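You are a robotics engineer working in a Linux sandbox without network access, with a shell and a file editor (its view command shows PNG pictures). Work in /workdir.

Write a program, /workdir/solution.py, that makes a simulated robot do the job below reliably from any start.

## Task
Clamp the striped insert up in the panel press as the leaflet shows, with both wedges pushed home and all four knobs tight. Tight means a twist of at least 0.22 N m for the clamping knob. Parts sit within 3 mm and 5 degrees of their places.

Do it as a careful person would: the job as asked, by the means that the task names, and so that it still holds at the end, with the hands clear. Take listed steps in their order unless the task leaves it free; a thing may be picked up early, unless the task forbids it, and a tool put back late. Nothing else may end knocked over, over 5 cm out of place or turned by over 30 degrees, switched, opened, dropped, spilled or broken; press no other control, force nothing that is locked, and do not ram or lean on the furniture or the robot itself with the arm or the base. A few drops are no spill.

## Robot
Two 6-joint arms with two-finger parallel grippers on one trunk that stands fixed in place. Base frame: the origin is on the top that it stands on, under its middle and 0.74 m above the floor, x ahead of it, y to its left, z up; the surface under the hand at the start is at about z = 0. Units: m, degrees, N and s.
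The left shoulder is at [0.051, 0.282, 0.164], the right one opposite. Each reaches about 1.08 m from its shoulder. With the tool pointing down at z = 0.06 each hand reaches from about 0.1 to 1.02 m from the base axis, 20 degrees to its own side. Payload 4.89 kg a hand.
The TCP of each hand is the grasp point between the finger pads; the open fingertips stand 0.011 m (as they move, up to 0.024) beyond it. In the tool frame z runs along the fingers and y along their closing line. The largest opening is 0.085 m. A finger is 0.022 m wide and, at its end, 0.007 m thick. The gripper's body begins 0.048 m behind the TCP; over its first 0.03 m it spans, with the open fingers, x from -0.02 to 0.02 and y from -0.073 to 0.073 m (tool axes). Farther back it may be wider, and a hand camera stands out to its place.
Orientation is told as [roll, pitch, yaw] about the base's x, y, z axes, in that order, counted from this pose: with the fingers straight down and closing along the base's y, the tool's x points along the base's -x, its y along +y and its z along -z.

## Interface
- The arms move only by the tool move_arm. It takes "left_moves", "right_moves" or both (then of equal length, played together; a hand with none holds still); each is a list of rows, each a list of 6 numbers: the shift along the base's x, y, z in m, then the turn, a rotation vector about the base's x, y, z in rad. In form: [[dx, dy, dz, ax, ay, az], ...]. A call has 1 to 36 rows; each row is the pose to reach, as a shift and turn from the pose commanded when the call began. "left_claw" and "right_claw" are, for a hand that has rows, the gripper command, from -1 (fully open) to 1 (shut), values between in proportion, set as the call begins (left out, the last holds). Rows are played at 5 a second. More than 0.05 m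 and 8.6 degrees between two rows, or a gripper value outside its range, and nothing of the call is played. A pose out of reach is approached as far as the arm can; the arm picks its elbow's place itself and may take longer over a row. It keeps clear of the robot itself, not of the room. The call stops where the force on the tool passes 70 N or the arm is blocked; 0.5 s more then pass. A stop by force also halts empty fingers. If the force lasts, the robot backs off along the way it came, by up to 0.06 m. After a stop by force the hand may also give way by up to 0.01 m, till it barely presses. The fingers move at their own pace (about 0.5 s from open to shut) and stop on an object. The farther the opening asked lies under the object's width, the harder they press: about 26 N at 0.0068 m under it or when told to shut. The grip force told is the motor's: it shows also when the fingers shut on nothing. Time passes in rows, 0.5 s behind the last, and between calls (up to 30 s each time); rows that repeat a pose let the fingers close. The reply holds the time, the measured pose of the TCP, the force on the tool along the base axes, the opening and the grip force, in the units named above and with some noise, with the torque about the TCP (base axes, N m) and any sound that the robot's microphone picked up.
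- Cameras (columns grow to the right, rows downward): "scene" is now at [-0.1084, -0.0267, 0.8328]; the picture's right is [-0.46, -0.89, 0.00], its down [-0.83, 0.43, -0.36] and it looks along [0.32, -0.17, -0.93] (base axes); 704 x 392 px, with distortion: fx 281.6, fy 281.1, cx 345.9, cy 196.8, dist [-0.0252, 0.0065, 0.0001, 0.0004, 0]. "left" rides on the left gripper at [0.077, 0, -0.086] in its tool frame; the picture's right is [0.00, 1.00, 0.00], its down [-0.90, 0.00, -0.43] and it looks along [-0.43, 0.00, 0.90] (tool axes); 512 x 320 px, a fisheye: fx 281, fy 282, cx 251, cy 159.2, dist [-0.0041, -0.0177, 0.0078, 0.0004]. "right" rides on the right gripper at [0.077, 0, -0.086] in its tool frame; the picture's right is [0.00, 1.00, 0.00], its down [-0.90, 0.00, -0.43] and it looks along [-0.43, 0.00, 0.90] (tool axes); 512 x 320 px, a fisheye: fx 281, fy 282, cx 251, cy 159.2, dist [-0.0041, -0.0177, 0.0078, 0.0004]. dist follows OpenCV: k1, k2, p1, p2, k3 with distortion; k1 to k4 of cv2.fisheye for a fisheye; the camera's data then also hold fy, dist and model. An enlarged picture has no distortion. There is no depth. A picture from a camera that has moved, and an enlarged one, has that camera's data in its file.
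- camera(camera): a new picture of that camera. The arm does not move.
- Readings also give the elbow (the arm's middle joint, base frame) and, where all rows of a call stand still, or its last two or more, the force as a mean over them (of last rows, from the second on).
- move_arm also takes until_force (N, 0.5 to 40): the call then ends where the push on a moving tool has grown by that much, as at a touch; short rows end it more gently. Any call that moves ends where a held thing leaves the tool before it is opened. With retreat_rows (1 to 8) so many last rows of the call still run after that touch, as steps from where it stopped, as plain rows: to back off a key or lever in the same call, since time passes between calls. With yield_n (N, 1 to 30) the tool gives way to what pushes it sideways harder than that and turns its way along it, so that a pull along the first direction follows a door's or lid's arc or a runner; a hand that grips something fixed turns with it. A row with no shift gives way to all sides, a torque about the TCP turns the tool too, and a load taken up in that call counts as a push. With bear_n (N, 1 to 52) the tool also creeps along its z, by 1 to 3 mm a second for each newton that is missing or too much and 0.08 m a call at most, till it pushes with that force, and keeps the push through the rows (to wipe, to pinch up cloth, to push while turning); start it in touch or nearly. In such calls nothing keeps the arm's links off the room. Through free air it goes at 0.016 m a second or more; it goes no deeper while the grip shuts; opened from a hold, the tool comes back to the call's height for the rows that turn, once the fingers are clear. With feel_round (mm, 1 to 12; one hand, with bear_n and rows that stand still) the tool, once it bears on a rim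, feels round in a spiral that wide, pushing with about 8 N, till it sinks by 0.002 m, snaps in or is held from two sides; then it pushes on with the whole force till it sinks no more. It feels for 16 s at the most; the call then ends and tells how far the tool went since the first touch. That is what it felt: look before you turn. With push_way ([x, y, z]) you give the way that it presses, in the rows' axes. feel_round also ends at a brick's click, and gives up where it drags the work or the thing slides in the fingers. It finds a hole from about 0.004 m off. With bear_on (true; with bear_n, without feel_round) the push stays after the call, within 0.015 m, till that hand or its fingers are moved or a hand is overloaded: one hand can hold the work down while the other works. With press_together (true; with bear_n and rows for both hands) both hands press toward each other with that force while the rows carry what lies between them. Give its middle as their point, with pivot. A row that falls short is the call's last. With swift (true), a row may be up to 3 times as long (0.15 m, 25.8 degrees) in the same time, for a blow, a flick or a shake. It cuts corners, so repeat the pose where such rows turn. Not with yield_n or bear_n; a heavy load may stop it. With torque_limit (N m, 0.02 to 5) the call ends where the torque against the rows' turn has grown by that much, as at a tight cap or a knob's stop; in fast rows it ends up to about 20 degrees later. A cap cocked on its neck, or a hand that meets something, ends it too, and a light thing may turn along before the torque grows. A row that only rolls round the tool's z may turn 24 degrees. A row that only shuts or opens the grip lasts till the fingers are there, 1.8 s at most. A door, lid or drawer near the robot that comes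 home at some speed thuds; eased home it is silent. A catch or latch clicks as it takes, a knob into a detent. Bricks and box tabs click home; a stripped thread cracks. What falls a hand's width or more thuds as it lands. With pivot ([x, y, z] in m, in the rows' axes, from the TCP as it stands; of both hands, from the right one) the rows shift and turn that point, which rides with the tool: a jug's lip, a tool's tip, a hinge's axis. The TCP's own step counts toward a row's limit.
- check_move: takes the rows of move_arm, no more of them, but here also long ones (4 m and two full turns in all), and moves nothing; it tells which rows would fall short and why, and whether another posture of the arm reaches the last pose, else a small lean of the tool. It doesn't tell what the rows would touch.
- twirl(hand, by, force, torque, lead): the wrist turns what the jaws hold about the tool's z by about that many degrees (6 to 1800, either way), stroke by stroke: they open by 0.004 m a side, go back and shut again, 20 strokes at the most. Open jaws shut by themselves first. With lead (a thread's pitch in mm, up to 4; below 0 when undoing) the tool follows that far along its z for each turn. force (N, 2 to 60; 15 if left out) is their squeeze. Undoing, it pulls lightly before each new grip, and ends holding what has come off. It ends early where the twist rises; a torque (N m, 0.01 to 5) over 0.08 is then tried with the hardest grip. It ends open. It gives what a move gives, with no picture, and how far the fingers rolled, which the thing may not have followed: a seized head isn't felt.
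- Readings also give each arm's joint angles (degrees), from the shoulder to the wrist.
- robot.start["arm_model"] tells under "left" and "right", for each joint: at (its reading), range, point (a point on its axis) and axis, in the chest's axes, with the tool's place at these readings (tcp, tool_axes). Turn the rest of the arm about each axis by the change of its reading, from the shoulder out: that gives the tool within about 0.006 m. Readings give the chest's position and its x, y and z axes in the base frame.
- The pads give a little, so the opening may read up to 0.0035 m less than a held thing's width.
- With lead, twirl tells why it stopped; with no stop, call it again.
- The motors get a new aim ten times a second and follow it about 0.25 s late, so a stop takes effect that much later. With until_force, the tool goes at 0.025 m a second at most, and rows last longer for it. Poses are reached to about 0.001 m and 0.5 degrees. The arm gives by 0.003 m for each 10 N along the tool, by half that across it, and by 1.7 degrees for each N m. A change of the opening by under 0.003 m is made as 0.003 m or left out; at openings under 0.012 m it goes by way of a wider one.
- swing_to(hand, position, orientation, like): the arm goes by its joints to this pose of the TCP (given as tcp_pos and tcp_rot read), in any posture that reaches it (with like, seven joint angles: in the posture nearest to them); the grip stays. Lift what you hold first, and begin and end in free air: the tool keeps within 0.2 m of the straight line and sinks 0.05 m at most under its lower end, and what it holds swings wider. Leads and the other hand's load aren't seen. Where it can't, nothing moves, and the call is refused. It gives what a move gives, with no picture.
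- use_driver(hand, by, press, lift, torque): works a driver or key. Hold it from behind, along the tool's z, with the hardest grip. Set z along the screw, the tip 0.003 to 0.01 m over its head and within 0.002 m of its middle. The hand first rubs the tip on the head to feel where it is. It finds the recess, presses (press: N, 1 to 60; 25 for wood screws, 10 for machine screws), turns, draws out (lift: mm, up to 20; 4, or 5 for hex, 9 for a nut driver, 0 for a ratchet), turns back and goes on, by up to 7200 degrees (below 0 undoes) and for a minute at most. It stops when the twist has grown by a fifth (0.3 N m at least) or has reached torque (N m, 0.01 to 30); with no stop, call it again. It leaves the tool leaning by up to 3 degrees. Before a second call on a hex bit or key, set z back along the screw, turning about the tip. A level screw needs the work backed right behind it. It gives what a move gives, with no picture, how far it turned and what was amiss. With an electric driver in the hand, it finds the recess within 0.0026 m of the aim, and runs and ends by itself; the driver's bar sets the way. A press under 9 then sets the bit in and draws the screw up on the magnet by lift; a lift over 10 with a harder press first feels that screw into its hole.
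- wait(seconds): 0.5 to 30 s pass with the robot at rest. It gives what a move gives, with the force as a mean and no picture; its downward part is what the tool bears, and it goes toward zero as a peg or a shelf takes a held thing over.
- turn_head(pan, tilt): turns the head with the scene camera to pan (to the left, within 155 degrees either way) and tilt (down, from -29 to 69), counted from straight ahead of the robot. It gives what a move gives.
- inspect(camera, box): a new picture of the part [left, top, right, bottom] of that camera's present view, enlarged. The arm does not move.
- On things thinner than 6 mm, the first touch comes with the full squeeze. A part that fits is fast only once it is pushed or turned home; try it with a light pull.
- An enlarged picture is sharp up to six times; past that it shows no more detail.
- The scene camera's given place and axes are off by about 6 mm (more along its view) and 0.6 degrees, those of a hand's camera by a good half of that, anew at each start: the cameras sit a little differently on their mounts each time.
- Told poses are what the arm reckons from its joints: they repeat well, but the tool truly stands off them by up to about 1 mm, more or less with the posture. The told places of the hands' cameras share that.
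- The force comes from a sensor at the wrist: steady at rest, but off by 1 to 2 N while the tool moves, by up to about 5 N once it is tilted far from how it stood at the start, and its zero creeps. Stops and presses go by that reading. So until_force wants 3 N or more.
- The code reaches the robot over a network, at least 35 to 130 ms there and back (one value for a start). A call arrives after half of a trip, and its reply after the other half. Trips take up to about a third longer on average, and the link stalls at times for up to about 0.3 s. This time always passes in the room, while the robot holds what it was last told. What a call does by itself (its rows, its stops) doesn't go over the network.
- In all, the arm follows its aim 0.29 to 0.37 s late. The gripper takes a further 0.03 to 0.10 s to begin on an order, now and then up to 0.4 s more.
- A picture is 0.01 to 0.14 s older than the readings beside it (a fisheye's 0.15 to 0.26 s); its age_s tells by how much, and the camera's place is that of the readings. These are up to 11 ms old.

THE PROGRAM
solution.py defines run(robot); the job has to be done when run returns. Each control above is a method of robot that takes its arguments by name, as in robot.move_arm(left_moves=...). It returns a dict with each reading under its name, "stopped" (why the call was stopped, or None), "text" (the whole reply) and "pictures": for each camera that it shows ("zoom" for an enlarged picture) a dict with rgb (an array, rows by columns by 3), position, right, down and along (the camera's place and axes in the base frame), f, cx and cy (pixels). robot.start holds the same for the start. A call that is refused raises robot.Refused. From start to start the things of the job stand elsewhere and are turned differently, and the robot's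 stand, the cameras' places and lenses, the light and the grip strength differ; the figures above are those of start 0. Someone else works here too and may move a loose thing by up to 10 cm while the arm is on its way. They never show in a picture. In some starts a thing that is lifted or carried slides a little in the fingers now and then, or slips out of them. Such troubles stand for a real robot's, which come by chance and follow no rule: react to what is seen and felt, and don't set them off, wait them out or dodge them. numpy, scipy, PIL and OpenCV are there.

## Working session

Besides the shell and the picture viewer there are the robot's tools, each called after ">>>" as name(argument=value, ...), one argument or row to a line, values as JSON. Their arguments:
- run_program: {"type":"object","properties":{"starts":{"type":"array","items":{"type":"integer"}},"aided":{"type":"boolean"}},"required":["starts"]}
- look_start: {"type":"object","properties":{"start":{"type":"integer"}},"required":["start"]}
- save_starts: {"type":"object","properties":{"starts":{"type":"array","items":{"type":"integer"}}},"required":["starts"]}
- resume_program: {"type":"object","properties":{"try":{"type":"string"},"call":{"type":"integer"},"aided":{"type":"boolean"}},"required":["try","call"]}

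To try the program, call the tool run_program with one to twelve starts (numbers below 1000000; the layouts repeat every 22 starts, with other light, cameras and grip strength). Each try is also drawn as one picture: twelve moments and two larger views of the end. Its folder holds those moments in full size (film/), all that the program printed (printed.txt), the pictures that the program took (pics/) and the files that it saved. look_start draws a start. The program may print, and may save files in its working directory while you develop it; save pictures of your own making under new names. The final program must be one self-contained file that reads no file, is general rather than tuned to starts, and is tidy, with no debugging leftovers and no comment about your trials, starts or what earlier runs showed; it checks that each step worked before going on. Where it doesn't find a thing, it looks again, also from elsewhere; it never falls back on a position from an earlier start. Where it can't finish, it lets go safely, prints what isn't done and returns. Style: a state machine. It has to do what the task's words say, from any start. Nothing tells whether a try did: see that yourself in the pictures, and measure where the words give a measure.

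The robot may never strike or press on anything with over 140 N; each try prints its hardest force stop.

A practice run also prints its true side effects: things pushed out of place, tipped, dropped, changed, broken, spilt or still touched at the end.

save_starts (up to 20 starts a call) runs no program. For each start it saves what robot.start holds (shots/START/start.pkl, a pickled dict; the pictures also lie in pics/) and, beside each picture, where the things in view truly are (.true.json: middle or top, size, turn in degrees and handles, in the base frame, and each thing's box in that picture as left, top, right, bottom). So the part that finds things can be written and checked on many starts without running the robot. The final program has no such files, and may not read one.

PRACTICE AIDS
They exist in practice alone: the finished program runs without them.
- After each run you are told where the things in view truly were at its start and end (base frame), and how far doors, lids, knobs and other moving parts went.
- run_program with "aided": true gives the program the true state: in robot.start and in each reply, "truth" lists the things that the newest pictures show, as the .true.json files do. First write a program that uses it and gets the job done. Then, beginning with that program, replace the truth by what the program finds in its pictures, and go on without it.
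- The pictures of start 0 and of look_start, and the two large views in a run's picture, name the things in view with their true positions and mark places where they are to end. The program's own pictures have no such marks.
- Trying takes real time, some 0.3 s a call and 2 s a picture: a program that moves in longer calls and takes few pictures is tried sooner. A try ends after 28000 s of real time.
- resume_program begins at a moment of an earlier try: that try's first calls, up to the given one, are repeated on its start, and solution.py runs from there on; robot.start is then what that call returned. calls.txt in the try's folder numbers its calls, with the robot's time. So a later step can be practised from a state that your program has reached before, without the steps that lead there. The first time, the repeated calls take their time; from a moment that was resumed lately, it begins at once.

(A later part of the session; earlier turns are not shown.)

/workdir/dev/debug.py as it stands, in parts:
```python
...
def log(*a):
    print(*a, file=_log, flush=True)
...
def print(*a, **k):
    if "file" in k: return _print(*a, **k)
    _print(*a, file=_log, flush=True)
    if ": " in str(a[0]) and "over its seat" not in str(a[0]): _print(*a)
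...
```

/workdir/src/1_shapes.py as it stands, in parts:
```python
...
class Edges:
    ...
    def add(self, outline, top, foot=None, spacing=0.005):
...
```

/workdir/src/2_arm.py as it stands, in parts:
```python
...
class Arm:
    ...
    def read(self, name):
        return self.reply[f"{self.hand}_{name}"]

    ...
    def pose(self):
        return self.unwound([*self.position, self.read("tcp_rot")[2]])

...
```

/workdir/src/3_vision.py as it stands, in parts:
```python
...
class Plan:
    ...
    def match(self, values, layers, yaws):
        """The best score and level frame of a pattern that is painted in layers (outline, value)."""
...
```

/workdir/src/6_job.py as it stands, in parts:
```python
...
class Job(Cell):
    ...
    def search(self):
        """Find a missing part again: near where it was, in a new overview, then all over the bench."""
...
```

View /tmp/room.png

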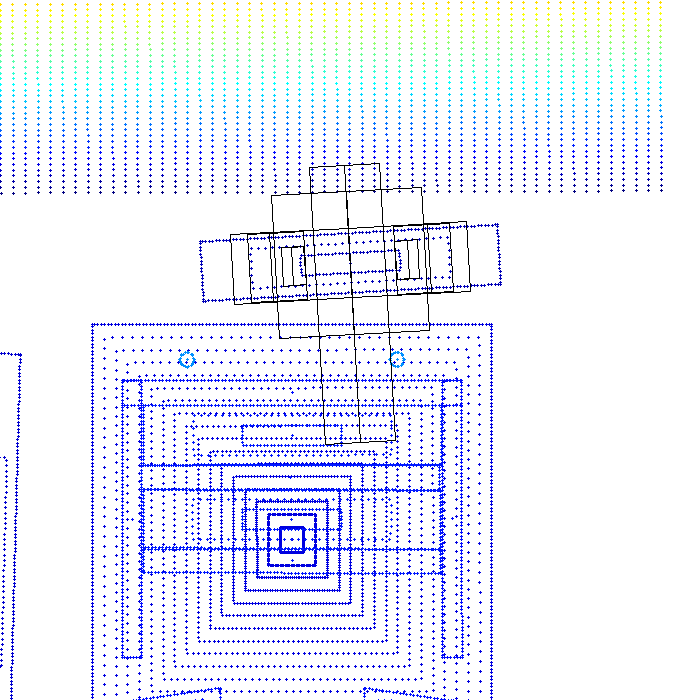

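>>> run_program(
  starts=[0,1,3,5,6,7,8,9,10,11,12,17],
)

```text
start 0: the program ran to its end; ended at 1010 s after 543 calls; force stops 0; side effects: none; picture: runs/017_start0/film.png
truly, at the start (base frame, m): maple stave middle [0.202, -0.32, 0.007], turned 131.0 degrees; walnut strip middle [0.189, -0.193, 0.007], turned 175.0 degrees; padauk stave middle [0.317, -0.277, 0.007], turned -87.0 degrees; walnut strip middle [0.419, -0.334, 0.007], turned -99.0 degrees; maple stave middle [0.463, -0.103, 0.007], turned -87.0 degrees; pressure bar middle [0.511, -0.419, 0.006], turned 119.0 degrees; wedge middle [0.592, 0.216, 0.006], turned -72.0 degrees; caul middle [0.293, 0.101, 0.01], turned -92.0 degrees; wedge middle [0.473, 0.252, 0.006], turned -91.0 degrees; caul middle [0.333, 0.156, 0.01], turned -85.0 degrees; thick washer middle [0.21, 0.208, 0.013], turned -90.0 degrees; thick washer middle [0.259, 0.21, 0.013], turned -87.0 degrees; thick washer middle [0.33, 0.208, 0.013], turned -90.0 degrees; thick washer middle [0.373, 0.209, 0.013], turned -94.0 degrees; clamping knob middle [0.291, 0.299, 0.012], turned -126.0 degrees; clamping knob middle [0.071, 0.141, 0.012], turned 101.0 degrees
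truly, at the end (base frame, m): maple stave middle [0.365, -0.07, 0.031], turned 90.0 degrees; walnut strip middle [0.341, -0.069, 0.031], turned 90.0 degrees; padauk stave middle [0.317, -0.07, 0.031], turned -90.0 degrees; walnut strip middle [0.293, -0.071, 0.031], turned -90.0 degrees; maple stave middle [0.269, -0.07, 0.031], turned -90.0 degrees; pressure bar middle [0.242, -0.07, 0.03], turned 90.0 degrees; wedge middle [0.225, -0.005, 0.03], turned 94.0 degrees; caul middle [0.304, -0.13, 0.048], turned -90.0 degrees; wedge middle [0.224, -0.137, 0.03], turned -94.0 degrees; caul middle [0.303, -0.01, 0.048], turned -90.0 degrees; thick washer middle [0.2, -0.131, 0.06], turned -88.0 degrees; thick washer middle [0.408, -0.131, 0.06], turned -87.0 degrees; thick washer middle [0.2, -0.011, 0.06], turned -102.0 degrees; thick washer middle [0.408, -0.01, 0.06], turned -110.0 degrees; clamping knob middle [0.291, 0.299, 0.012], turned -126.0 degrees; clamping knob middle [0.072, 0.139, 0.012], turned 101.0 degrees
pick: the fingers didn't shut on the knob
pick: the fingers didn't shut on the knob
pick: the fingers didn't shut on the knob
pick: the fingers didn't shut on the knob
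pick: the fingers didn't shut on the knob
pick: the fingers didn't shut on the knob
pick: the fingers didn't shut on the knob
Not done: a knob isn't in place; a knob isn't in place; a knob isn't in place; a knob isn't in place; 4 knobs aren't tight

start 1: the program ran to its end; ended at 998 s after 670 calls; force stops 0; side effects: none; picture: runs/017_start1/film.png
truly, at the start (base frame, m): maple stave middle [0.168, -0.282, 0.007], turned -95.0 degrees; walnut strip middle [0.221, -0.394, 0.007], turned 88.0 degrees; padauk stave middle [0.318, -0.307, 0.007], turned -93.0 degrees; walnut strip middle [0.363, -0.302, 0.007], turned -90.0 degrees; maple stave middle [0.408, -0.289, 0.007], turned -87.0 degrees; pressure bar middle [0.555, -0.366, 0.006], turned -38.0 degrees; wedge middle [0.462, 0.119, 0.006], turned 106.0 degrees; caul middle [0.258, 0.1, 0.01], turned -90.0 degrees; wedge middle [0.439, -0.012, 0.006], turned 87.0 degrees; caul middle [0.275, 0.15, 0.01], turned -90.0 degrees; thick washer middle [0.225, 0.208, 0.013], turned -84.0 degrees; thick washer middle [0.27, 0.208, 0.013], turned -90.0 degrees; thick washer middle [0.319, 0.209, 0.013], turned -87.0 degrees; thick washer middle [0.38, 0.205, 0.013], turned -94.0 degrees; clamping knob middle [0.415, 0.284, 0.012], turned 151.0 degrees; clamping knob middle [0.106, 0.207, 0.012], turned 50.0 degrees
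truly, at the end (base frame, m): maple stave middle [0.365, -0.07, 0.031], turned -90.0 degrees; walnut strip middle [0.341, -0.07, 0.031], turned 90.0 degrees; padauk stave middle [0.317, -0.07, 0.031], turned -90.0 degrees; walnut strip middle [0.293, -0.071, 0.031], turned -90.0 degrees; maple stave middle [0.269, -0.07, 0.031], turned -90.0 degrees; pressure bar middle [0.242, -0.07, 0.03], turned -90.0 degrees; wedge middle [0.224, -0.003, 0.03], turned 94.0 degrees; caul middle [0.258, 0.1, 0.01], turned -90.0 degrees; wedge middle [0.439, -0.012, 0.006], turned 87.0 degrees; caul middle [0.275, 0.15, 0.01], turned -90.0 degrees; thick washer middle [0.225, 0.208, 0.013], turned -84.0 degrees; thick washer middle [0.27, 0.208, 0.013], turned -90.0 degrees; thick washer middle [0.319, 0.209, 0.013], turned -87.0 degrees; thick washer middle [0.38, 0.205, 0.013], turned -94.0 degrees; clamping knob middle [0.415, 0.284, 0.012], turned 151.0 degrees; clamping knob middle [0.106, 0.207, 0.012], turned 50.0 degrees
seat: the walnut strip doesn't go down
approach: no hand can get at a wedge
approach: no hand can get at a wedge
approach: the wedge isn't where it was seen
approach: no hand can get at a wedge
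approach: no hand can get at a wedge
approach: no hand can get at a wedge
approach: no hand can get at a wedge
Not done: a wedge isn't in place; a caul isn't in place; a caul isn't in place; a washer isn't in place; a washer isn't in place; a washer isn't in place; a washer isn't in place; a knob isn't in place; a knob isn't in place; a knob isn't in place; a knob isn't in place; 4 knobs aren't tight

start 3: the program ran to its end; ended at 649 s after 240 calls; force stops 0; side effects: none; picture: runs/017_start3/film.png
truly, at the start (base frame, m): maple stave middle [0.223, -0.385, 0.007], turned -94.0 degrees; walnut strip middle [0.046, -0.13, 0.007], turned -39.0 degrees; padauk stave middle [0.307, -0.39, 0.007], turned -87.0 degrees; walnut strip middle [0.361, -0.342, 0.007], turned -88.0 degrees; maple stave middle [0.412, -0.399, 0.007], turned -95.0 degrees; pressure bar middle [0.465, -0.245, 0.006], turned -88.0 degrees; wedge middle [0.436, 0.271, 0.006], turned 88.0 degrees; caul middle [0.3, 0.033, 0.01], turned -79.0 degrees; wedge middle [0.541, 0.147, 0.006], turned 38.0 degrees; caul middle [0.336, 0.106, 0.01], turned -89.0 degrees; thick washer middle [0.212, 0.156, 0.013], turned -79.0 degrees; thick washer middle [0.252, 0.156, 0.013], turned -89.0 degrees; thick washer middle [0.33, 0.158, 0.013], turned -90.0 degrees; thick washer middle [0.394, 0.16, 0.013], turned -80.0 degrees; clamping knob middle [0.076, 0.09, 0.012], turned 56.0 degrees; clamping knob middle [0.2, 0.222, 0.012], turned -31.0 degrees
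truly, at the end (base frame, m): maple stave middle [0.223, -0.385, 0.007], turned -94.0 degrees; walnut strip middle [0.271, -0.119, 0.031], turned -78.0 degrees; padauk stave middle [0.317, -0.12, 0.031], turned -90.0 degrees; walnut strip middle [0.341, -0.12, 0.031], turned -90.0 degrees; maple stave middle [0.365, -0.12, 0.031], turned -90.0 degrees; pressure bar middle [0.465, -0.245, 0.006], turned -88.0 degrees; wedge middle [0.436, 0.271, 0.006], turned 88.0 degrees; caul middle [0.3, 0.033, 0.01], turned -79.0 degrees; wedge middle [0.541, 0.147, 0.006], turned 38.0 degrees; caul middle [0.336, 0.106, 0.01], turned -89.0 degrees; thick washer middle [0.212, 0.156, 0.013], turned -79.0 degrees; thick washer middle [0.252, 0.156, 0.013], turned -89.0 degrees; thick washer middle [0.33, 0.158, 0.013], turned -90.0 degrees; thick washer middle [0.394, 0.16, 0.013], turned -80.0 degrees; clamping knob middle [0.076, 0.09, 0.012], turned 56.0 degrees; clamping knob middle [0.2, 0.222, 0.012], turned -31.0 degrees
carry: the arm was stopped on its way: stopped in row 33 (right hand): the held thing left the tool; the commanded pose is now the measured one
approach: the walnut strip isn't where it was seen
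approach: the walnut strip isn't where it was seen
approach: the walnut strip isn't where it was seen
approach: the walnut strip isn't where it was seen
approach: the walnut strip isn't where it was seen
approach: the walnut strip isn't where it was seen
Not done: a walnut strip isn't in place; a maple stave isn't in place; a pressure bar isn't in place; a wedge isn't in place; a wedge isn't in place; a caul isn't in place; a caul isn't in place; a washer isn't in place; a washer isn't in place; a washer isn't in place; a washer isn't in place; a knob isn't in place; a knob isn't in place; a knob isn't in place; a knob isn't in place; 4 knobs aren't tight

start 5: the program ran to its end; ended at 1019 s after 513 calls; force stops 0; side effects: none; picture: runs/017_start5/film.png
truly, at the start (base frame, m): maple stave middle [0.204, -0.365, 0.007], turned -80.0 degrees; walnut strip middle [0.07, -0.211, 0.007], turned 73.0 degrees; padauk stave middle [0.294, -0.277, 0.007], turned -93.0 degrees; walnut strip middle [0.363, -0.302, 0.007], turned -90.0 degrees; maple stave middle [0.412, -0.331, 0.007], turned -96.0 degrees; pressure bar middle [0.473, -0.307, 0.006], turned -90.0 degrees; wedge middle [0.427, 0.055, 0.006], turned 1.0 degrees; caul middle [0.303, 0.09, 0.01], turned -90.0 degrees; wedge middle [0.508, 0.229, 0.006], turned 91.0 degrees; caul middle [0.363, 0.152, 0.01], turned -89.0 degrees; thick washer middle [0.221, 0.209, 0.013], turned -88.0 degrees; thick washer middle [0.27, 0.208, 0.013], turned -90.0 degrees; thick washer middle [0.35, 0.209, 0.013], turned -92.0 degrees; thick washer middle [0.39, 0.208, 0.013], turned -90.0 degrees; clamping knob middle [0.237, 0.349, 0.012], turned -78.0 degrees; clamping knob middle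 [0.092, 0.169, 0.012], turned -63.0 degrees
truly, at the end (base frame, m): maple stave middle [0.269, -0.07, 0.031], turned -90.0 degrees; walnut strip middle [0.293, -0.07, 0.031], turned 90.0 degrees; padauk stave middle [0.317, -0.069, 0.031], turned -90.0 degrees; walnut strip middle [0.341, -0.07, 0.031], turned -90.0 degrees; maple stave middle [0.365, -0.069, 0.031], turned -90.0 degrees; pressure bar middle [0.242, -0.07, 0.03], turned -90.0 degrees; wedge middle [0.225, -0.004, 0.03], turned 94.0 degrees; caul middle [0.304, -0.13, 0.048], turned -90.0 degrees; wedge middle [0.225, -0.135, 0.03], turned -94.0 degrees; caul middle [0.304, -0.01, 0.048], turned -90.0 degrees; thick washer middle [0.284, -0.25, 0.002], turned -132.0 degrees; thick washer middle [0.409, -0.13, 0.06], turned -87.0 degrees; thick washer middle [0.2, -0.01, 0.06], turned -107.0 degrees; thick washer middle [0.408, -0.009, 0.06], turned -90.0 degrees; clamping knob middle [0.237, 0.349, 0.012], turned -78.0 degrees; clamping knob middle [0.092, 0.169, 0.012], turned -63.0 degrees
carry: the arm was stopped on its way: stopped in row 4 (right hand): the held thing left the tool; the commanded pose is now the measured one
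pick: the fingers met something beside the caul
pick: the hand was stopped: stopped in row 4 (left hand): the held thing left the tool; the commanded pose is now the measured one
seat: the washer doesn't show in the hand as it should
approach: the washer isn't where it was seen
approach: the washer isn't where it was seen
approach: the washer isn't where it was seen
approach: the washer isn't where it was seen
approach: the washer isn't where it was seen
approach: the washer isn't where it was seen
Not done: a washer isn't in place; a knob isn't in place; a knob isn't in place; a knob isn't in place; a knob isn't in place; 4 knobs aren't tight

start 6: the program ran to its end; ended at 1069 s after 545 calls; force stops 0; side effects: none; picture: runs/017_start6/film.png
truly, at the start (base frame, m): maple stave middle [0.05, -0.236, 0.007], turned 176.0 degrees; walnut strip middle [0.242, -0.365, 0.007], turned -90.0 degrees; padauk stave middle [0.304, -0.391, 0.007], turned -96.0 degrees; walnut strip middle [0.366, -0.321, 0.007], turned -89.0 degrees; maple stave middle [0.41, -0.332, 0.007], turned 92.0 degrees; pressure bar middle [0.465, -0.376, 0.006], turned -84.0 degrees; wedge middle [0.429, 0.089, 0.006], turned 167.0 degrees; caul middle [0.34, 0.034, 0.01], turned -86.0 degrees; wedge middle [0.164, 0.266, 0.006], turned -148.0 degrees; caul middle [0.298, 0.34, 0.01], turned 177.0 degrees; thick washer middle [0.21, 0.158, 0.013], turned -90.0 degrees; thick washer middle [0.27, 0.158, 0.013], turned -90.0 degrees; thick washer middle [0.33, 0.158, 0.013], turned -90.0 degrees; thick washer middle [0.39, 0.158, 0.013], turned -90.0 degrees; clamping knob middle [0.097, 0.059, 0.012], turned 101.0 degrees; clamping knob middle [0.157, 0.016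, 0.012], turned 76.0 degrees
truly, at the end (base frame, m): maple stave middle [0.365, -0.12, 0.031], turned 90.0 degrees; walnut strip middle [0.341, -0.12, 0.031], turned -90.0 degrees; padauk stave middle [0.317, -0.119, 0.031], turned -90.0 degrees; walnut strip middle [0.293, -0.12, 0.031], turned -90.0 degrees; maple stave middle [0.269, -0.12, 0.031], turned 90.0 degrees; pressure bar middle [0.242, -0.12, 0.03], turned -90.0 degrees; wedge middle [0.225, -0.186, 0.03], turned -94.0 degrees; caul middle [0.304, -0.06, 0.048], turned -90.0 degrees; wedge middle [0.224, -0.054, 0.03], turned 94.0 degrees; caul middle [0.305, -0.18, 0.048], turned 90.0 degrees; thick washer middle [0.408, -0.18, 0.06], turned -91.0 degrees; thick washer middle [0.2, -0.06, 0.06], turned -91.0 degrees; thick washer middle [0.2, -0.18, 0.06], turned -91.0 degrees; thick washer middle [0.408, -0.06, 0.06], turned -102.0 degrees; clamping knob middle [0.097, 0.059, 0.012], turned 101.0 degrees; clamping knob middle [0.157, 0.016, 0.012], turned 76.0 degrees
pick: the fingers didn't shut on the padauk stave
pick: the fingers didn't shut on the knob
pick: the fingers didn't shut on the knob
pick: the fingers didn't shut on the knob
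pick: the fingers didn't shut on the knob
pick: the fingers didn't shut on the knob
pick: the fingers didn't shut on the knob
pick: the fingers didn't shut on the knob
Not done: a knob isn't in place; a knob isn't in place; a knob isn't in place; a knob isn't in place; 4 knobs aren't tight

start 7: the program ran to its end; ended at 1030 s after 546 calls; force stops 0; side effects: none; picture: runs/017_start7/film.png
truly, at the start (base frame, m): maple stave middle [0.243, -0.363, 0.007], turned 87.0 degrees; walnut strip middle [0.097, -0.231, 0.007], turned -69.0 degrees; padauk stave middle [0.309, -0.352, 0.007], turned -90.0 degrees; walnut strip middle [0.37, -0.352, 0.007], turned -94.0 degrees; maple stave middle [0.185, -0.38, 0.007], turned 88.0 degrees; pressure bar middle [0.486, -0.41, 0.006], turned 2.0 degrees; wedge middle [0.322, 0.333, 0.006], turned 135.0 degrees; caul middle [0.252, 0.009, 0.01], turned -91.0 degrees; wedge middle [0.465, 0.31, 0.006], turned 18.0 degrees; caul middle [0.215, 0.081, 0.01], turned -89.0 degrees; thick washer middle [0.21, 0.158, 0.013], turned -90.0 degrees; thick washer middle [0.271, 0.159, 0.013], turned -84.0 degrees; thick washer middle [0.335, 0.159, 0.013], turned -85.0 degrees; thick washer middle [0.39, 0.158, 0.013], turned -90.0 degrees; clamping knob middle [0.18, 0.213, 0.012], turned -110.0 degrees; clamping knob middle [0.528, 0.161, 0.012], turned 144.0 degrees
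truly, at the end (base frame, m): maple stave middle [0.365, -0.121, 0.031], turned 90.0 degrees; walnut strip middle [0.341, -0.12, 0.031], turned -90.0 degrees; padauk stave middle [0.317, -0.12, 0.031], turned -90.0 degrees; walnut strip middle [0.293, -0.12, 0.031], turned -90.0 degrees; maple stave middle [0.269, -0.12, 0.031], turned 90.0 degrees; pressure bar middle [0.242, -0.12, 0.03], turned 90.0 degrees; wedge middle [0.224, -0.054, 0.03], turned 94.0 degrees; caul middle [0.304, -0.18, 0.048], turned -90.0 degrees; wedge middle [0.225, -0.186, 0.03], turned -94.0 degrees; caul middle [0.304, -0.06, 0.048], turned -90.0 degrees; thick washer middle [0.408, -0.18, 0.06], turned -91.0 degrees; thick washer middle [0.2, -0.06, 0.06], turned -84.0 degrees; thick washer middle [0.2, -0.18, 0.06], turned -115.0 degrees; thick washer middle [0.408, -0.06, 0.06], turned -119.0 degrees; clamping knob middle [0.18, 0.213, 0.012], turned -110.0 degrees; clamping knob middle [0.528, 0.161, 0.012], turned 144.0 degrees
approach: the maple stave isn't where it was seen
pick: the fingers didn't shut on the knob
pick: the fingers didn't shut on the knob
pick: the fingers didn't shut on the knob
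pick: the fingers didn't shut on the knob
pick: the fingers didn't shut on the knob
pick: the fingers didn't shut on the knob
pick: the fingers didn't shut on the knob
Not done: a knob isn't in place; a knob isn't in place; a knob isn't in place; a knob isn't in place; 4 knobs aren't tight

start 8: the program ran to its end; ended at 1158 s after 573 calls; force stops 0; side effects: none; picture: runs/017_start8/film.png
truly, at the start (base frame, m): maple stave middle [0.097, -0.193, 0.007], turned -67.0 degrees; walnut strip middle [0.185, -0.312, 0.007], turned -93.0 degrees; padauk stave middle [0.307, -0.35, 0.007], turned -102.0 degrees; walnut strip middle [0.233, -0.361, 0.007], turned -93.0 degrees; maple stave middle [0.413, -0.308, 0.007], turned -91.0 degrees; pressure bar middle [0.465, -0.323, 0.006], turned -91.0 degrees; wedge middle [0.333, 0.341, 0.006], turned -72.0 degrees; caul middle [0.462, -0.026, 0.01], turned -175.0 degrees; wedge middle [0.593, 0.29, 0.006], turned -99.0 degrees; caul middle [0.204, 0.255, 0.01], turned 90.0 degrees; thick washer middle [0.226, 0.206, 0.013], turned -89.0 degrees; thick washer middle [0.27, 0.208, 0.013], turned -90.0 degrees; thick washer middle [0.339, 0.21, 0.013], turned -93.0 degrees; thick washer middle [0.39, 0.211, 0.013], turned -89.0 degrees; clamping knob middle [0.194, 0.311, 0.012], turned 41.0 degrees; clamping knob middle [0.437, 0.297, 0.012], turned 105.0 degrees
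truly, at the end (base frame, m): maple stave middle [0.269, -0.07, 0.031], turned -90.0 degrees; walnut strip middle [0.293, -0.07, 0.031], turned -90.0 degrees; padauk stave middle [0.317, -0.07, 0.031], turned -90.0 degrees; walnut strip middle [0.341, -0.07, 0.031], turned -90.0 degrees; maple stave middle [0.365, -0.069, 0.031], turned -90.0 degrees; pressure bar middle [0.242, -0.07, 0.03], turned -90.0 degrees; wedge middle [0.225, -0.136, 0.03], turned -94.0 degrees; caul middle [0.304, -0.01, 0.048], turned 90.0 degrees; wedge middle [0.225, -0.004, 0.03], turned 94.0 degrees; caul middle [0.304, -0.13, 0.048], turned 90.0 degrees; thick washer middle [0.408, -0.131, 0.06], turned -88.0 degrees; thick washer middle [0.2, -0.13, 0.06], turned -89.0 degrees; thick washer middle [0.2, -0.01, 0.06], turned -77.0 degrees; thick washer middle [0.408, -0.01, 0.06], turned -87.0 degrees; clamping knob middle [0.193, 0.312, 0.012], turned 42.0 degrees; clamping knob middle [0.437, 0.297, 0.012], turned 105.0 degrees
pick: the fingers didn't shut on the walnut strip
approach: no hand can get at a walnut strip
pick: the fingers didn't shut on the knob
pick: the fingers didn't shut on the knob
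pick: the fingers didn't shut on the knob
pick: the fingers didn't shut on the knob
pick: the fingers didn't shut on the knob
pick: the fingers didn't shut on the knob
pick: the fingers didn't shut on the knob
Not done: a knob isn't in place; a knob isn't in place; a knob isn't in place; a knob isn't in place; 4 knobs aren't tight

start 9: the program ran to its end; ended at 1000 s after 571 calls; force stops 0; side effects: none; picture: runs/017_start9/film.png
truly, at the start (base frame, m): maple stave middle [0.264, -0.354, 0.007], turned -90.0 degrees; walnut strip middle [0.211, -0.347, 0.007], turned -98.0 degrees; padauk stave middle [0.136, -0.225, 0.007], turned 100.0 degrees; walnut strip middle [0.37, -0.401, 0.007], turned -85.0 degrees; maple stave middle [0.417, -0.352, 0.007], turned -90.0 degrees; pressure bar middle [0.46, -0.294, 0.006], turned -92.0 degrees; wedge middle [0.499, 0.094, 0.006], turned 95.0 degrees; caul middle [0.199, 0.02, 0.01], turned -87.0 degrees; wedge middle [0.488, 0.211, 0.006], turned -36.0 degrees; caul middle [0.293, 0.087, 0.01], turned -83.0 degrees; thick washer middle [0.222, 0.159, 0.013], turned -89.0 degrees; thick washer middle [0.276, 0.159, 0.013], turned -95.0 degrees; thick washer middle [0.33, 0.158, 0.013], turned -90.0 degrees; thick washer middle [0.399, 0.161, 0.013], turned -93.0 degrees; clamping knob middle [0.223, 0.275, 0.012], turned 155.0 degrees; clamping knob middle [0.101, -0.078, 0.012], turned -78.0 degrees
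truly, at the end (base frame, m): maple stave middle [0.365, -0.121, 0.031], turned -90.0 degrees; walnut strip middle [0.341, -0.12, 0.031], turned -90.0 degrees; padauk stave middle [0.317, -0.12, 0.031], turned 90.0 degrees; walnut strip middle [0.293, -0.119, 0.031], turned -90.0 degrees; maple stave middle [0.269, -0.119, 0.031], turned -90.0 degrees; pressure bar middle [0.242, -0.12, 0.03], turned -90.0 degrees; wedge middle [0.224, -0.053, 0.03], turned 94.0 degrees; caul middle [0.305, -0.179, 0.048], turned -90.0 degrees; wedge middle [0.224, -0.186, 0.03], turned -94.0 degrees; caul middle [0.304, -0.061, 0.048], turned -90.0 degrees; thick washer middle [0.2, -0.06, 0.06], turned 2.0 degrees; thick washer middle [0.408, -0.06, 0.06], turned -98.0 degrees; thick washer middle [0.408, -0.18, 0.06], turned -106.0 degrees; thick washer middle [0.2, -0.18, 0.06], turned -125.0 degrees; clamping knob middle [0.223, 0.275, 0.012], turned 155.0 degrees; clamping knob middle [0.101, -0.078, 0.012], turned -78.0 degrees
pick: the hand was stopped: stopped in row 4 (left hand): the held thing left the tool; the commanded pose is now the measured one
pick: the hand was stopped: stopped in row 4 (right hand): the held thing left the tool; the commanded pose is now the measured one
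pick: the fingers didn't shut on the knob
pick: the fingers didn't shut on the knob
pick: the fingers didn't shut on the knob
pick: the fingers didn't shut on the knob
pick: the fingers didn't shut on the knob
pick: the fingers didn't shut on the knob
pick: the fingers didn't shut on the knob
Not done: a knob isn't in place; a knob isn't in place; a knob isn't in place; a knob isn't in place; 4 knobs aren't tight

start 10: the program ran to its end; ended at 656 s after 265 calls; force stops 0; side effects: none; picture: runs/017_start10/film.png
truly, at the start (base frame, m): maple stave middle [0.149, -0.29, 0.007], turned 90.0 degrees; walnut strip middle [0.233, -0.399, 0.007], turned 76.0 degrees; padauk stave middle [0.303, -0.361, 0.007], turned -83.0 degrees; walnut strip middle [0.382, -0.387, 0.007], turned -78.0 degrees; maple stave middle [0.452, -0.214, 0.007], turned -86.0 degrees; pressure bar middle [0.568, -0.393, 0.006], turned -17.0 degrees; wedge middle [0.41, 0.033, 0.006], turned 89.0 degrees; caul middle [0.219, 0.037, 0.01], turned -85.0 degrees; wedge middle [0.318, 0.239, 0.006], turned 171.0 degrees; caul middle [0.316, 0.103, 0.01], turned -92.0 degrees; thick washer middle [0.202, 0.159, 0.013], turned -97.0 degrees; thick washer middle [0.27, 0.158, 0.013], turned -90.0 degrees; thick washer middle [0.328, 0.155, 0.013], turned -89.0 degrees; thick washer middle [0.386, 0.158, 0.013], turned -85.0 degrees; clamping knob middle [0.181, 0.351, 0.012], turned -78.0 degrees; clamping knob middle [0.057, 0.201, 0.012], turned -71.0 degrees
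truly, at the end (base frame, m): maple stave middle [0.166, -0.101, 0.032], turned -163.0 degrees; walnut strip middle [0.293, -0.12, 0.031], turned 90.0 degrees; padauk stave middle [0.317, -0.12, 0.031], turned -90.0 degrees; walnut strip middle [0.341, -0.12, 0.031], turned -90.0 degrees; maple stave middle [0.365, -0.121, 0.031], turned -90.0 degrees; pressure bar middle [0.568, -0.393, 0.006], turned -17.0 degrees; wedge middle [0.41, 0.033, 0.006], turned 89.0 degrees; caul middle [0.219, 0.037, 0.01], turned -85.0 degrees; wedge middle [0.318, 0.239, 0.006], turned 171.0 degrees; caul middle [0.316, 0.103, 0.01], turned -92.0 degrees; thick washer middle [0.202, 0.159, 0.013], turned -97.0 degrees; thick washer middle [0.27, 0.158, 0.013], turned -90.0 degrees; thick washer middle [0.328, 0.155, 0.013], turned -89.0 degrees; thick washer middle [0.386, 0.158, 0.013], turned -85.0 degrees; clamping knob middle [0.181, 0.351, 0.012], turned -78.0 degrees; clamping knob middle [0.057, 0.201, 0.012], turned -71.0 degrees
seat: the maple stave doesn't show in the hand as it should
put_aside: the arm was stopped on its way: stopped in row 9 (left hand): the held thing left the tool; the commanded pose is now the measured one
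approach: the maple stave isn't where it was seen
approach: the maple stave isn't where it was seen
approach: the maple stave isn't where it was seen
approach: the maple stave isn't where it was seen
approach: the maple stave isn't where it was seen
Not done: a maple stave isn't in place; a pressure bar isn't in place; a wedge isn't in place; a wedge isn't in place; a caul isn't in place; a caul isn't in place; a washer isn't in place; a washer isn't in place; a washer isn't in place; a washer isn't in place; a knob isn't in place; a knob isn't in place; a knob isn't in place; a knob isn't in place; 4 knobs aren't tight

start 11: the program ran to its end; ended at 294 s after 176 calls; force stops 0; side effects: none; picture: runs/017_start11/film.png
truly, at the start (base frame, m): maple stave middle [0.175, -0.324, 0.007], turned -85.0 degrees; walnut strip middle [0.243, -0.386, 0.007], turned -87.0 degrees; padauk stave middle [0.296, -0.409, 0.007], turned -87.0 degrees; walnut strip middle [0.345, -0.448, 0.007], turned -85.0 degrees; maple stave middle [0.404, -0.417, 0.007], turned 88.0 degrees; pressure bar middle [0.541, -0.438, 0.006], turned 13.0 degrees; wedge middle [0.486, 0.132, 0.006], turned 33.0 degrees; caul middle [0.207, 0.023, 0.01], turned -81.0 degrees; wedge middle [0.449, 0.279, 0.006], turned 62.0 degrees; caul middle [0.271, 0.099, 0.01], turned -93.0 degrees; thick washer middle [0.215, 0.156, 0.013], turned -84.0 degrees; thick washer middle [0.265, 0.16, 0.013], turned -92.0 degrees; thick washer middle [0.33, 0.158, 0.013], turned -90.0 degrees; thick washer middle [0.39, 0.158, 0.013], turned -90.0 degrees; clamping knob middle [0.208, 0.313, 0.012], turned 111.0 degrees; clamping knob middle [0.111, 0.166, 0.012], turned 148.0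 degrees
truly, at the end (base frame, m): maple stave middle [0.175, -0.324, 0.007], turned -85.0 degrees; walnut strip middle [0.243, -0.386, 0.007], turned -87.0 degrees; padauk stave middle [0.296, -0.409, 0.007], turned -87.0 degrees; walnut strip middle [0.341, -0.12, 0.031], turned -90.0 degrees; maple stave middle [0.365, -0.119, 0.031], turned 90.0 degrees; pressure bar middle [0.541, -0.438, 0.006], turned 13.0 degrees; wedge middle [0.486, 0.132, 0.006], turned 33.0 degrees; caul middle [0.207, 0.023, 0.01], turned -81.0 degrees; wedge middle [0.449, 0.279, 0.006], turned 62.0 degrees; caul middle [0.271, 0.099, 0.01], turned -93.0 degrees; thick washer middle [0.215, 0.156, 0.013], turned -84.0 degrees; thick washer middle [0.265, 0.16, 0.013], turned -92.0 degrees; thick washer middle [0.33, 0.158, 0.013], turned -90.0 degrees; thick washer middle [0.39, 0.158, 0.013], turned -90.0 degrees; clamping knob middle [0.208, 0.313, 0.012], turned 111.0 degrees; clamping knob middle [0.291, 0.296, 0.012], turned -140.0 degrees
pick: the fingers met something beside the maple stave
close_in: the left arm was stopped on its way aside
search: the left arm was stopped on its way aside
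search: the left arm was stopped on its way aside
search: the left arm was stopped on its way aside
search: the left arm was stopped on its way aside
search: the left arm was stopped on its way aside
search: the left arm was stopped on its way aside
finish: the left arm was stopped on its way aside
finish: the left arm was stopped on its way aside
finish: the left arm was stopped on its way aside
finish: the left arm was stopped on its way aside
finish: the left arm was stopped on its way aside
Not done: a padauk stave isn't in place; a walnut strip isn't in place; a maple stave isn't in place; a pressure bar isn't in place; a wedge isn't in place; a wedge isn't in place; a caul isn't in place; a caul isn't in place; a washer isn't in place; a washer isn't in place; a washer isn't in place; a washer isn't in place; a knob isn't in place; a knob isn't in place; a knob isn't in place; a knob isn't in place; 4 knobs aren't tight

start 12: the program ran to its end; ended at 953 s after 509 calls; force stops 0; side effects: none; picture: runs/017_start12/film.png
truly, at the start (base frame, m): maple stave middle [0.072, -0.164, 0.007], turned -84.0 degrees; walnut strip middle [0.207, -0.321, 0.007], turned 108.0 degrees; padauk stave middle [0.313, -0.323, 0.007], turned -94.0 degrees; walnut strip middle [0.363, -0.274, 0.007], turned -92.0 degrees; maple stave middle [0.416, -0.295, 0.007], turned -91.0 degrees; pressure bar middle [0.467, -0.143, 0.006], turned -88.0 degrees; wedge middle [0.454, 0.0, 0.006], turned 86.0 degrees; caul middle [0.287, 0.086, 0.01], turned -87.0 degrees; wedge middle [0.299, 0.306, 0.006], turned 98.0 degrees; caul middle [0.264, 0.145, 0.01], turned -89.0 degrees; thick washer middle [0.21, 0.208, 0.013], turned -90.0 degrees; thick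 washer middle [0.284, 0.21, 0.013], turned -88.0 degrees; thick washer middle [0.332, 0.208, 0.013], turned -95.0 degrees; thick washer middle [0.39, 0.208, 0.013], turned -90.0 degrees; clamping knob middle [0.405, 0.325, 0.012], turned -122.0 degrees; clamping knob middle [0.141, 0.198, 0.012], turned -107.0 degrees
truly, at the end (base frame, m): maple stave middle [0.269, -0.071, 0.031], turned -90.0 degrees; walnut strip middle [0.293, -0.07, 0.031], turned 90.0 degrees; padauk stave middle [0.317, -0.069, 0.031], turned -90.0 degrees; walnut strip middle [0.341, -0.069, 0.031], turned -90.0 degrees; maple stave middle [0.365, -0.07, 0.031], turned -90.0 degrees; pressure bar middle [0.242, -0.07, 0.03], turned -90.0 degrees; wedge middle [0.224, -0.137, 0.03], turned -94.0 degrees; caul middle [0.304, -0.13, 0.048], turned -90.0 degrees; wedge middle [0.225, -0.004, 0.03], turned 94.0 degrees; caul middle [0.304, -0.01, 0.048], turned -90.0 degrees; thick washer middle [0.2, -0.131, 0.06], turned -121.0 degrees; thick washer middle [0.2, -0.01, 0.06], turned -89.0 degrees; thick washer middle [0.408, -0.13, 0.06], turned -103.0 degrees; thick washer middle [0.408, -0.01, 0.06], turned -120.0 degrees; clamping knob middle [0.405, 0.325, 0.012], turned -122.0 degrees; clamping knob middle [0.141, 0.198, 0.012], turned -107.0 degrees
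pick: the fingers didn't shut on the knob
pick: the fingers didn't shut on the knob
pick: the fingers didn't shut on the knob
pick: the fingers didn't shut on the knob
pick: the fingers didn't shut on the knob
pick: the fingers didn't shut on the knob
pick: the fingers didn't shut on the knob
Not done: a knob isn't in place; a knob isn't in place; a knob isn't in place; a knob isn't in place; 4 knobs aren't tight

start 17: the program ran to its end; ended at 1114 s after 617 calls; force stops 0; side effects: none; picture: runs/017_start17/film.png
truly, at the start (base frame, m): maple stave middle [0.049, -0.237, 0.007], turned -159.0 degrees; walnut strip middle [0.203, -0.34, 0.007], turned -100.0 degrees; padauk stave middle [0.456, -0.141, 0.007], turned -90.0 degrees; walnut strip middle [0.32, -0.314, 0.007], turned -118.0 degrees; maple stave middle [0.413, -0.362, 0.007], turned -91.0 degrees; pressure bar middle [0.441, -0.507, 0.006], turned 170.0 degrees; wedge middle [0.592, 0.156, 0.006], turned -154.0 degrees; caul middle [0.275, 0.018, 0.01], turned 94.0 degrees; wedge middle [0.305, 0.32, 0.006], turned 110.0 degrees; caul middle [0.312, 0.095, 0.01], turned -82.0 degrees; thick washer middle [0.212, 0.161, 0.013], turned -94.0 degrees; thick washer middle [0.276, 0.156, 0.013], turned -88.0 degrees; thick washer middle [0.33, 0.158, 0.013], turned -90.0 degrees; thick washer middle [0.383, 0.157, 0.013], turned -84.0 degrees; clamping knob middle [0.015, 0.215, 0.012], turned 174.0 degrees; clamping knob middle [0.065, 0.071, 0.012], turned 168.0 degrees
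truly, at the end (base frame, m): maple stave middle [0.269, -0.121, 0.031], turned -90.0 degrees; walnut strip middle [0.293, -0.12, 0.031], turned -90.0 degrees; padauk stave middle [0.317, -0.12, 0.031], turned -90.0 degrees; walnut strip middle [0.341, -0.12, 0.031], turned -90.0 degrees; maple stave middle [0.365, -0.119, 0.031], turned -90.0 degrees; pressure bar middle [0.242, -0.12, 0.03], turned -90.0 degrees; wedge middle [0.224, -0.186, 0.03], turned -94.0 degrees; caul middle [0.304, -0.18, 0.048], turned 90.0 degrees; wedge middle [0.224, -0.054, 0.03], turned 94.0 degrees; caul middle [0.304, -0.06, 0.048], turned -90.0 degrees; thick washer middle [0.2, -0.06, 0.06], turned -78.0 degrees; thick washer middle [0.408, -0.179, 0.06], turned -89.0 degrees; thick washer middle [0.407, -0.06, 0.06], turned -91.0 degrees; thick washer middle [0.2, -0.18, 0.06], turned -114.0 degrees; clamping knob middle [0.015, 0.215, 0.012], turned 174.0 degrees; clamping knob middle [0.065, 0.071, 0.012], turned 168.0 degrees
carry: the arm was stopped on its way: stopped in row 9 (right hand): the held thing left the tool; the commanded pose is now the measured one
pick: the maple stave doesn't show in the hand as it should
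seat: the padauk stave doesn't go down
carry: the arm was stopped on its way: stopped in row 6 (right hand): the held thing left the tool; the commanded pose is now the measured one
pick: the fingers didn't shut on the knob
pick: the fingers didn't shut on the knob
pick: the fingers didn't shut on the knob
pick: the fingers didn't shut on the knob
pick: the fingers didn't shut on the knob
pick: the fingers didn't shut on the knob
pick: the fingers didn't shut on the knob
Not done: a knob isn't in place; a knob isn't in place; a knob isn't in place; a knob isn't in place; 4 knobs aren't tight
```

```bash
cd /workdir
cat > dev/ev.py <<'E'
# python3 dev/ev.py RUN START [before] [after] [pattern]: the log around each trouble
import sys,re
run,st=sys.argv[1:3]; b=int(sys.argv[3]) if len(sys.argv)>3 else 6; a=int(sys.argv[4]) if len(sys.argv)>4 else 0
pat=sys.argv[5] if len(sys.argv)>5 else ''
L=open(f'/workdir/runs/{run}_start{st}/log.txt').read().splitlines()
seen=set()
def short(l):
    l=re.sub(r'; the commanded pose.*','',l); l=re.sub(r'\s+',' ',l); l=l.replace("the force on the tool changed by as much as was asked","F").replace("{'until_force': ","{uf ").replace("'camera': ","").replace("'box': ","")
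    return l[:170]
for i,l in enumerate(L):
    if re.match(r'[a-z_]+: ',l) and re.search(pat,l) and (l not in seen or pat):
        seen.add(l); print('-----',st); print('\n'.join(short(x) for x in L[max(0,i-b):i+1+a]))
E
python3 dev/ev.py 017 3 9 0 "carry"; python3 dev/ev.py 017 5 7 0 "carry|pick|seat"; python3 dev/ev.py 017 9 4 0 "left the"; python3 dev/ev.py 017 10 16 0 "seat"; python3 dev/ev.py 017 10 4 0 "put_"
```

```text
----- 3
 # 127 r 7 [ 0.0373 -0.1224 0.0585 -39.3521] 0.028 err [ 0.2 -0.2 0.2] [-0.1, 0.1] F [ 0.1 -0.6 0.2] w 0.0281 
== pick walnut strip call 127 t 242 cpu 42
 # 128 r 8 [ 0.0373 -0.1224 0.0285 -39.3521] {uf 6.0} err [ 0.1 -0.2 0.4] [-0.2, 0.1] F [ 0.5 -0.5 -0.2] w 0.0281 
 # 129 r 1 [ 0.0373 -0.1224 0.0285 -39.3521] 0.0 err [ 0.1 -0.2 0.5] [-0.2, 0.1] F [ 0.4 -1. 0.5] w 0.0139 
 # 130 r 4 [ 0.0373 -0.1224 0.0485 -39.3521] err [-0.1 -0.3 0.3] [-0.2, 0.1] F [ 0.1 -0.2 -0.6] w 0.0139 
 # 131 inspect {'right', [166, 0, 337, 248]}
 fit fit_held d [ 0.02 0.03 -0.71 0.02 0.22 0. ] sup 0.98 52
== carry walnut strip call 131 t 247 cpu 42
 # 133 r 34 [ 0.2749 -0.1087 0.0797 -90.0532] err [-0.2 0.4 -0.1] [0.0, 0.1] F [ 0.2 -0.4 -0.1] w 0.0 stopped in row 33 (right hand): the held thing left the tool
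carry: the arm was stopped on its way: stopped in row 33 (right hand): the held thing left the tool
----- 5
 # 78 r 8 [ 0.3632 -0.291 0.0285 -89.9174] {uf 6.0} err [-0.3 -0.1 0.4] [0.0, 0.1] F [ 0.5 -0.2 0.8] w 0.0281 
 # 79 r 1 [ 0.3632 -0.291 0.0285 -89.9174] 0.0 err [-0.3 -0.1 0.4] [0.0, 0.1] F [ 0.5 -0.4 1.4] w 0.0139 
 # 80 r 4 [ 0.3632 -0.291 0.0485 -89.9174] err [-0.1 -0.2 -0.4] [0.0, 0.1] F [-0.2 0.2 0.9] w 0.0139 
 # 81 inspect {'right', [165, 0, 337, 248]}
 fit fit_held d [ 0.33 0.39 -0.52 -0.04 0.58 0. ] sup 0.96 52
== carry walnut strip call 81 t 173 cpu 39
 # 83 r 23 [ 0.3229 -0.0591 0.0794 -89.8823] err [ 34. -197.6 -0.6] [0.0, -0.1] F [ 0.3 -1.5 0.8] w 0.0 stopped in row 4 (right hand): the held thing left the tool
carry: the arm was stopped on its way: stopped in row 4 (right hand): the held thing left the tool
----- 5
== approach caul call 280 t 520 cpu 48
 # 282 l 23 [0.3247 0.1517 0.1152 0.599 ] 0.038 err [-0.4 0.6 -0.1] [0.1, 0.1] F [-1.3 -0.1 -0.1] w 0.0379 
 # 283 inspect {'left', [79, 0, 419, 302]}
== close_in caul call 283 t 526 cpu 49
 # 285 l 7 [0.325 0.1514 0.0602 0.4949] 0.038 err [-0.4 0.6 -0.3] [0.1, 0.1] F [ 0. -1. 0.1] w 0.0379 
== pick caul call 285 t 529 cpu 49
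 # 286 l 8 [0.325 0.1514 0.0302 0.4949] {uf 6.0} err [-0.7 0.3 12.3] [0.1, 0.1] F [-0.4 -0.8 1.2] w 0.0379 stopped in row 7 (left hand): F
pick: the fingers met something beside the caul
----- 5
 # 313 inspect {'left', [80, 0, 419, 301]}
== close_in caul call 313 t 565 cpu 53
 # 315 l 7 [ 0.265 0.0902 0.0602 -0.0641] 0.038 err [-0.8 0.8 -0.1] [-0.1, -0.1] F [-0.4 -0.9 0.2] w 0.0384 
== pick caul call 315 t 568 cpu 53
 # 316 l 8 [0.2642 0.091 0.0302 0.1 ] {uf 6.0} err [ 0.3 -0.6 0.3] [-0.1, -0.1] F [-0.4 -0.2 0.2] w 0.0384 
 # 317 l 1 [0.2642 0.091 0.0302 0.1 ] 0.0 err [ 0.3 -0.6 0.3] [-0.1, -0.1] F [ 0. -0.3 0.4] w 0.024 
 # 318 l 4 [0.2642 0.091 0.0502 0.1 ] err [ 0.2 -0.5 0.6] [-0.1, -0.1] F [-0.3 -0.5 -1. ] w 0.0 stopped in row 4 (left hand): the held thing left the tool
pick: the hand was stopped: stopped in row 4 (left hand): the held thing left the tool
----- 5
 fit fit_held d [-0.13 0.05 -0.19 0. 0. 0. ] sup 0.94 50
 fit fit_held d [-0.12 0. 0. 0. 0. 0. ] sup 0.88 50
 fit press_in d [-0.18 -0.36 0. 0.01 0. 0. ] sup 0.91 45
 # 412 l 3 [ 0.1999 -0.1304 0.0973 -60.1 ] err [ 0.6 -0.4 0.7] [0.0, 0.1] F [-0.4 -0.6 -0.6] w 0.0228 
 # 413 inspect {'left', [181, 145, 317, 241]}
 fit fit_held d [ 0.09 0.09 -0.48 0. 0. 0. ] sup 0.74 50
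 fit fit_held d [-0.21 -0.08 0. 0. 0. 0. ] sup 0.48 50
seat: the washer doesn't show in the hand as it should
----- 9
== pick padauk stave call 124 t 227 cpu 40
 # 125 l 8 [ 0.1345 -0.2145 0.0274 -80.2651] {uf 6.0} err [ 0.2 -0.4 0.2] [0.1, 0.2] F [-0.2 0.1 0.1] w 0.0479 
 # 126 l 1 [ 0.1345 -0.2145 0.0274 -80.2651] 0.0 err [ 0.2 -0.3 0.5] [0.0, 0.2] F [-0.4 0. 0.2] w 0.034 
 # 127 l 4 [ 0.1345 -0.2145 0.0474 -80.2651] err [ 0.2 -0.2 0.5] [0.1, 0.1] F [-0.3 0.2 -0.5] w 0.0015 stopped in row 4 (left hand): the held thing left the tool
pick: the hand was stopped: stopped in row 4 (left hand): the held thing left the tool
----- 9
== pick maple stave call 199 t 353 cpu 47
 # 200 r 8 [ 0.4067 -0.3418 0.0274 -90.3306] {uf 6.0} err [0.7 0.3 0.6] [-0.1, -0.2] F [0.7 0.1 0.8] w 0.0479 
 # 201 r 1 [ 0.4067 -0.3418 0.0274 -90.3306] 0.0 err [0.8 0.4 0.3] [-0.1, -0.2] F [0.7 0.1 0.6] w 0.034 
 # 202 r 4 [ 0.4067 -0.3418 0.0474 -90.3306] err [0.4 0.3 0.8] [0.0, -0.2] F [ 0.4 0. -0.4] w 0.0 stopped in row 4 (right hand): the held thing left the tool
pick: the hand was stopped: stopped in row 4 (right hand): the held thing left the tool
----- 10
== approach maple stave call 160 t 319 cpu 43
 # 162 l 15 [ 0.1534 -0.2788 0.1124 -89.6699] 0.048 err [-0.2 -0.2 0.7] [-0.1, -0.2] F [ 0.5 -0.3 -0.7] w 0.0483 
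 # 163 inspect {'left', [104, 0, 398, 266]}
== close_in maple stave call 163 t 323 cpu 43
 # 165 l 7 [ 0.1528 -0.279 0.0574 -89.6425] 0.048 err [-0.6 0.1 0.3] [-0.1, -0.2] F [ 0.3 -0.3 0. ] w 0.0483 
== pick maple stave call 165 t 326 cpu 43
 # 166 l 8 [ 0.1528 -0.279 0.0274 -89.6425] {uf 6.0} err [-0.3 0. -0.1] [-0.1, -0.2] F [ 0.3 -0.1 -0.3] w 0.0483 
 # 167 l 1 [ 0.1528 -0.279 0.0274 -89.6425] 0.0 err [-0.2 -0.1 0.2] [-0.1, -0.2] F [0.3 0. 0.1] w 0.034 
 # 168 l 4 [ 0.1528 -0.279 0.0474 -89.6425] err [-0.3 0.2 0.3] [-0.1, -0.2] F [ 0.4 -0.2 -1.4] w 0.034 
 # 169 inspect {'left', [139, 0, 366, 247]}
 fit fit_held d [-0.45 0.08 0.12 0.03 0.12 0. ] sup 1.0 53
== carry maple stave call 169 t 331 cpu 44
 # 171 l 25 [ 0.2515 -0.1091 0.0775 -90.0583] err [-0.6 0.1 0.2] [-0.1, 0.0] F [ 0.4 -0.1 -0.7] w 0.0343 
== seat maple stave call 171 t 337 cpu 44
 # 172 inspect {'left', [144, 0, 360, 247]}
 fit fit_held d [ 0.23 0.57 0.9 -0.27 -0.92 0. ] sup 0.37 49
seat: the maple stave doesn't show in the hand as it should
----- 10
== recover maple stave call 172 t 337 cpu 44
 # 174 l 3 [ 0.2509 -0.1089 0.0978 -90.3 ] err [ 0.1 -0.1 -0.2] [-0.1, 0.0] F [ 0.3 -0.2 -0.9] w 0.0343 
== put_aside maple stave call 174 t 340 cpu 44
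 # 176 l 31 [ 0.0445 -0.1498 0.0625 -0.3 ] err [113.1 22. 43.3] [0.0, 0.0] F [ 0.7 -0.2 -0.8] w 0.0 stopped in row 9 (left hand): the held thing left the tool
put_aside: the arm was stopped on its way: stopped in row 9 (left hand): the held thing left the tool
```

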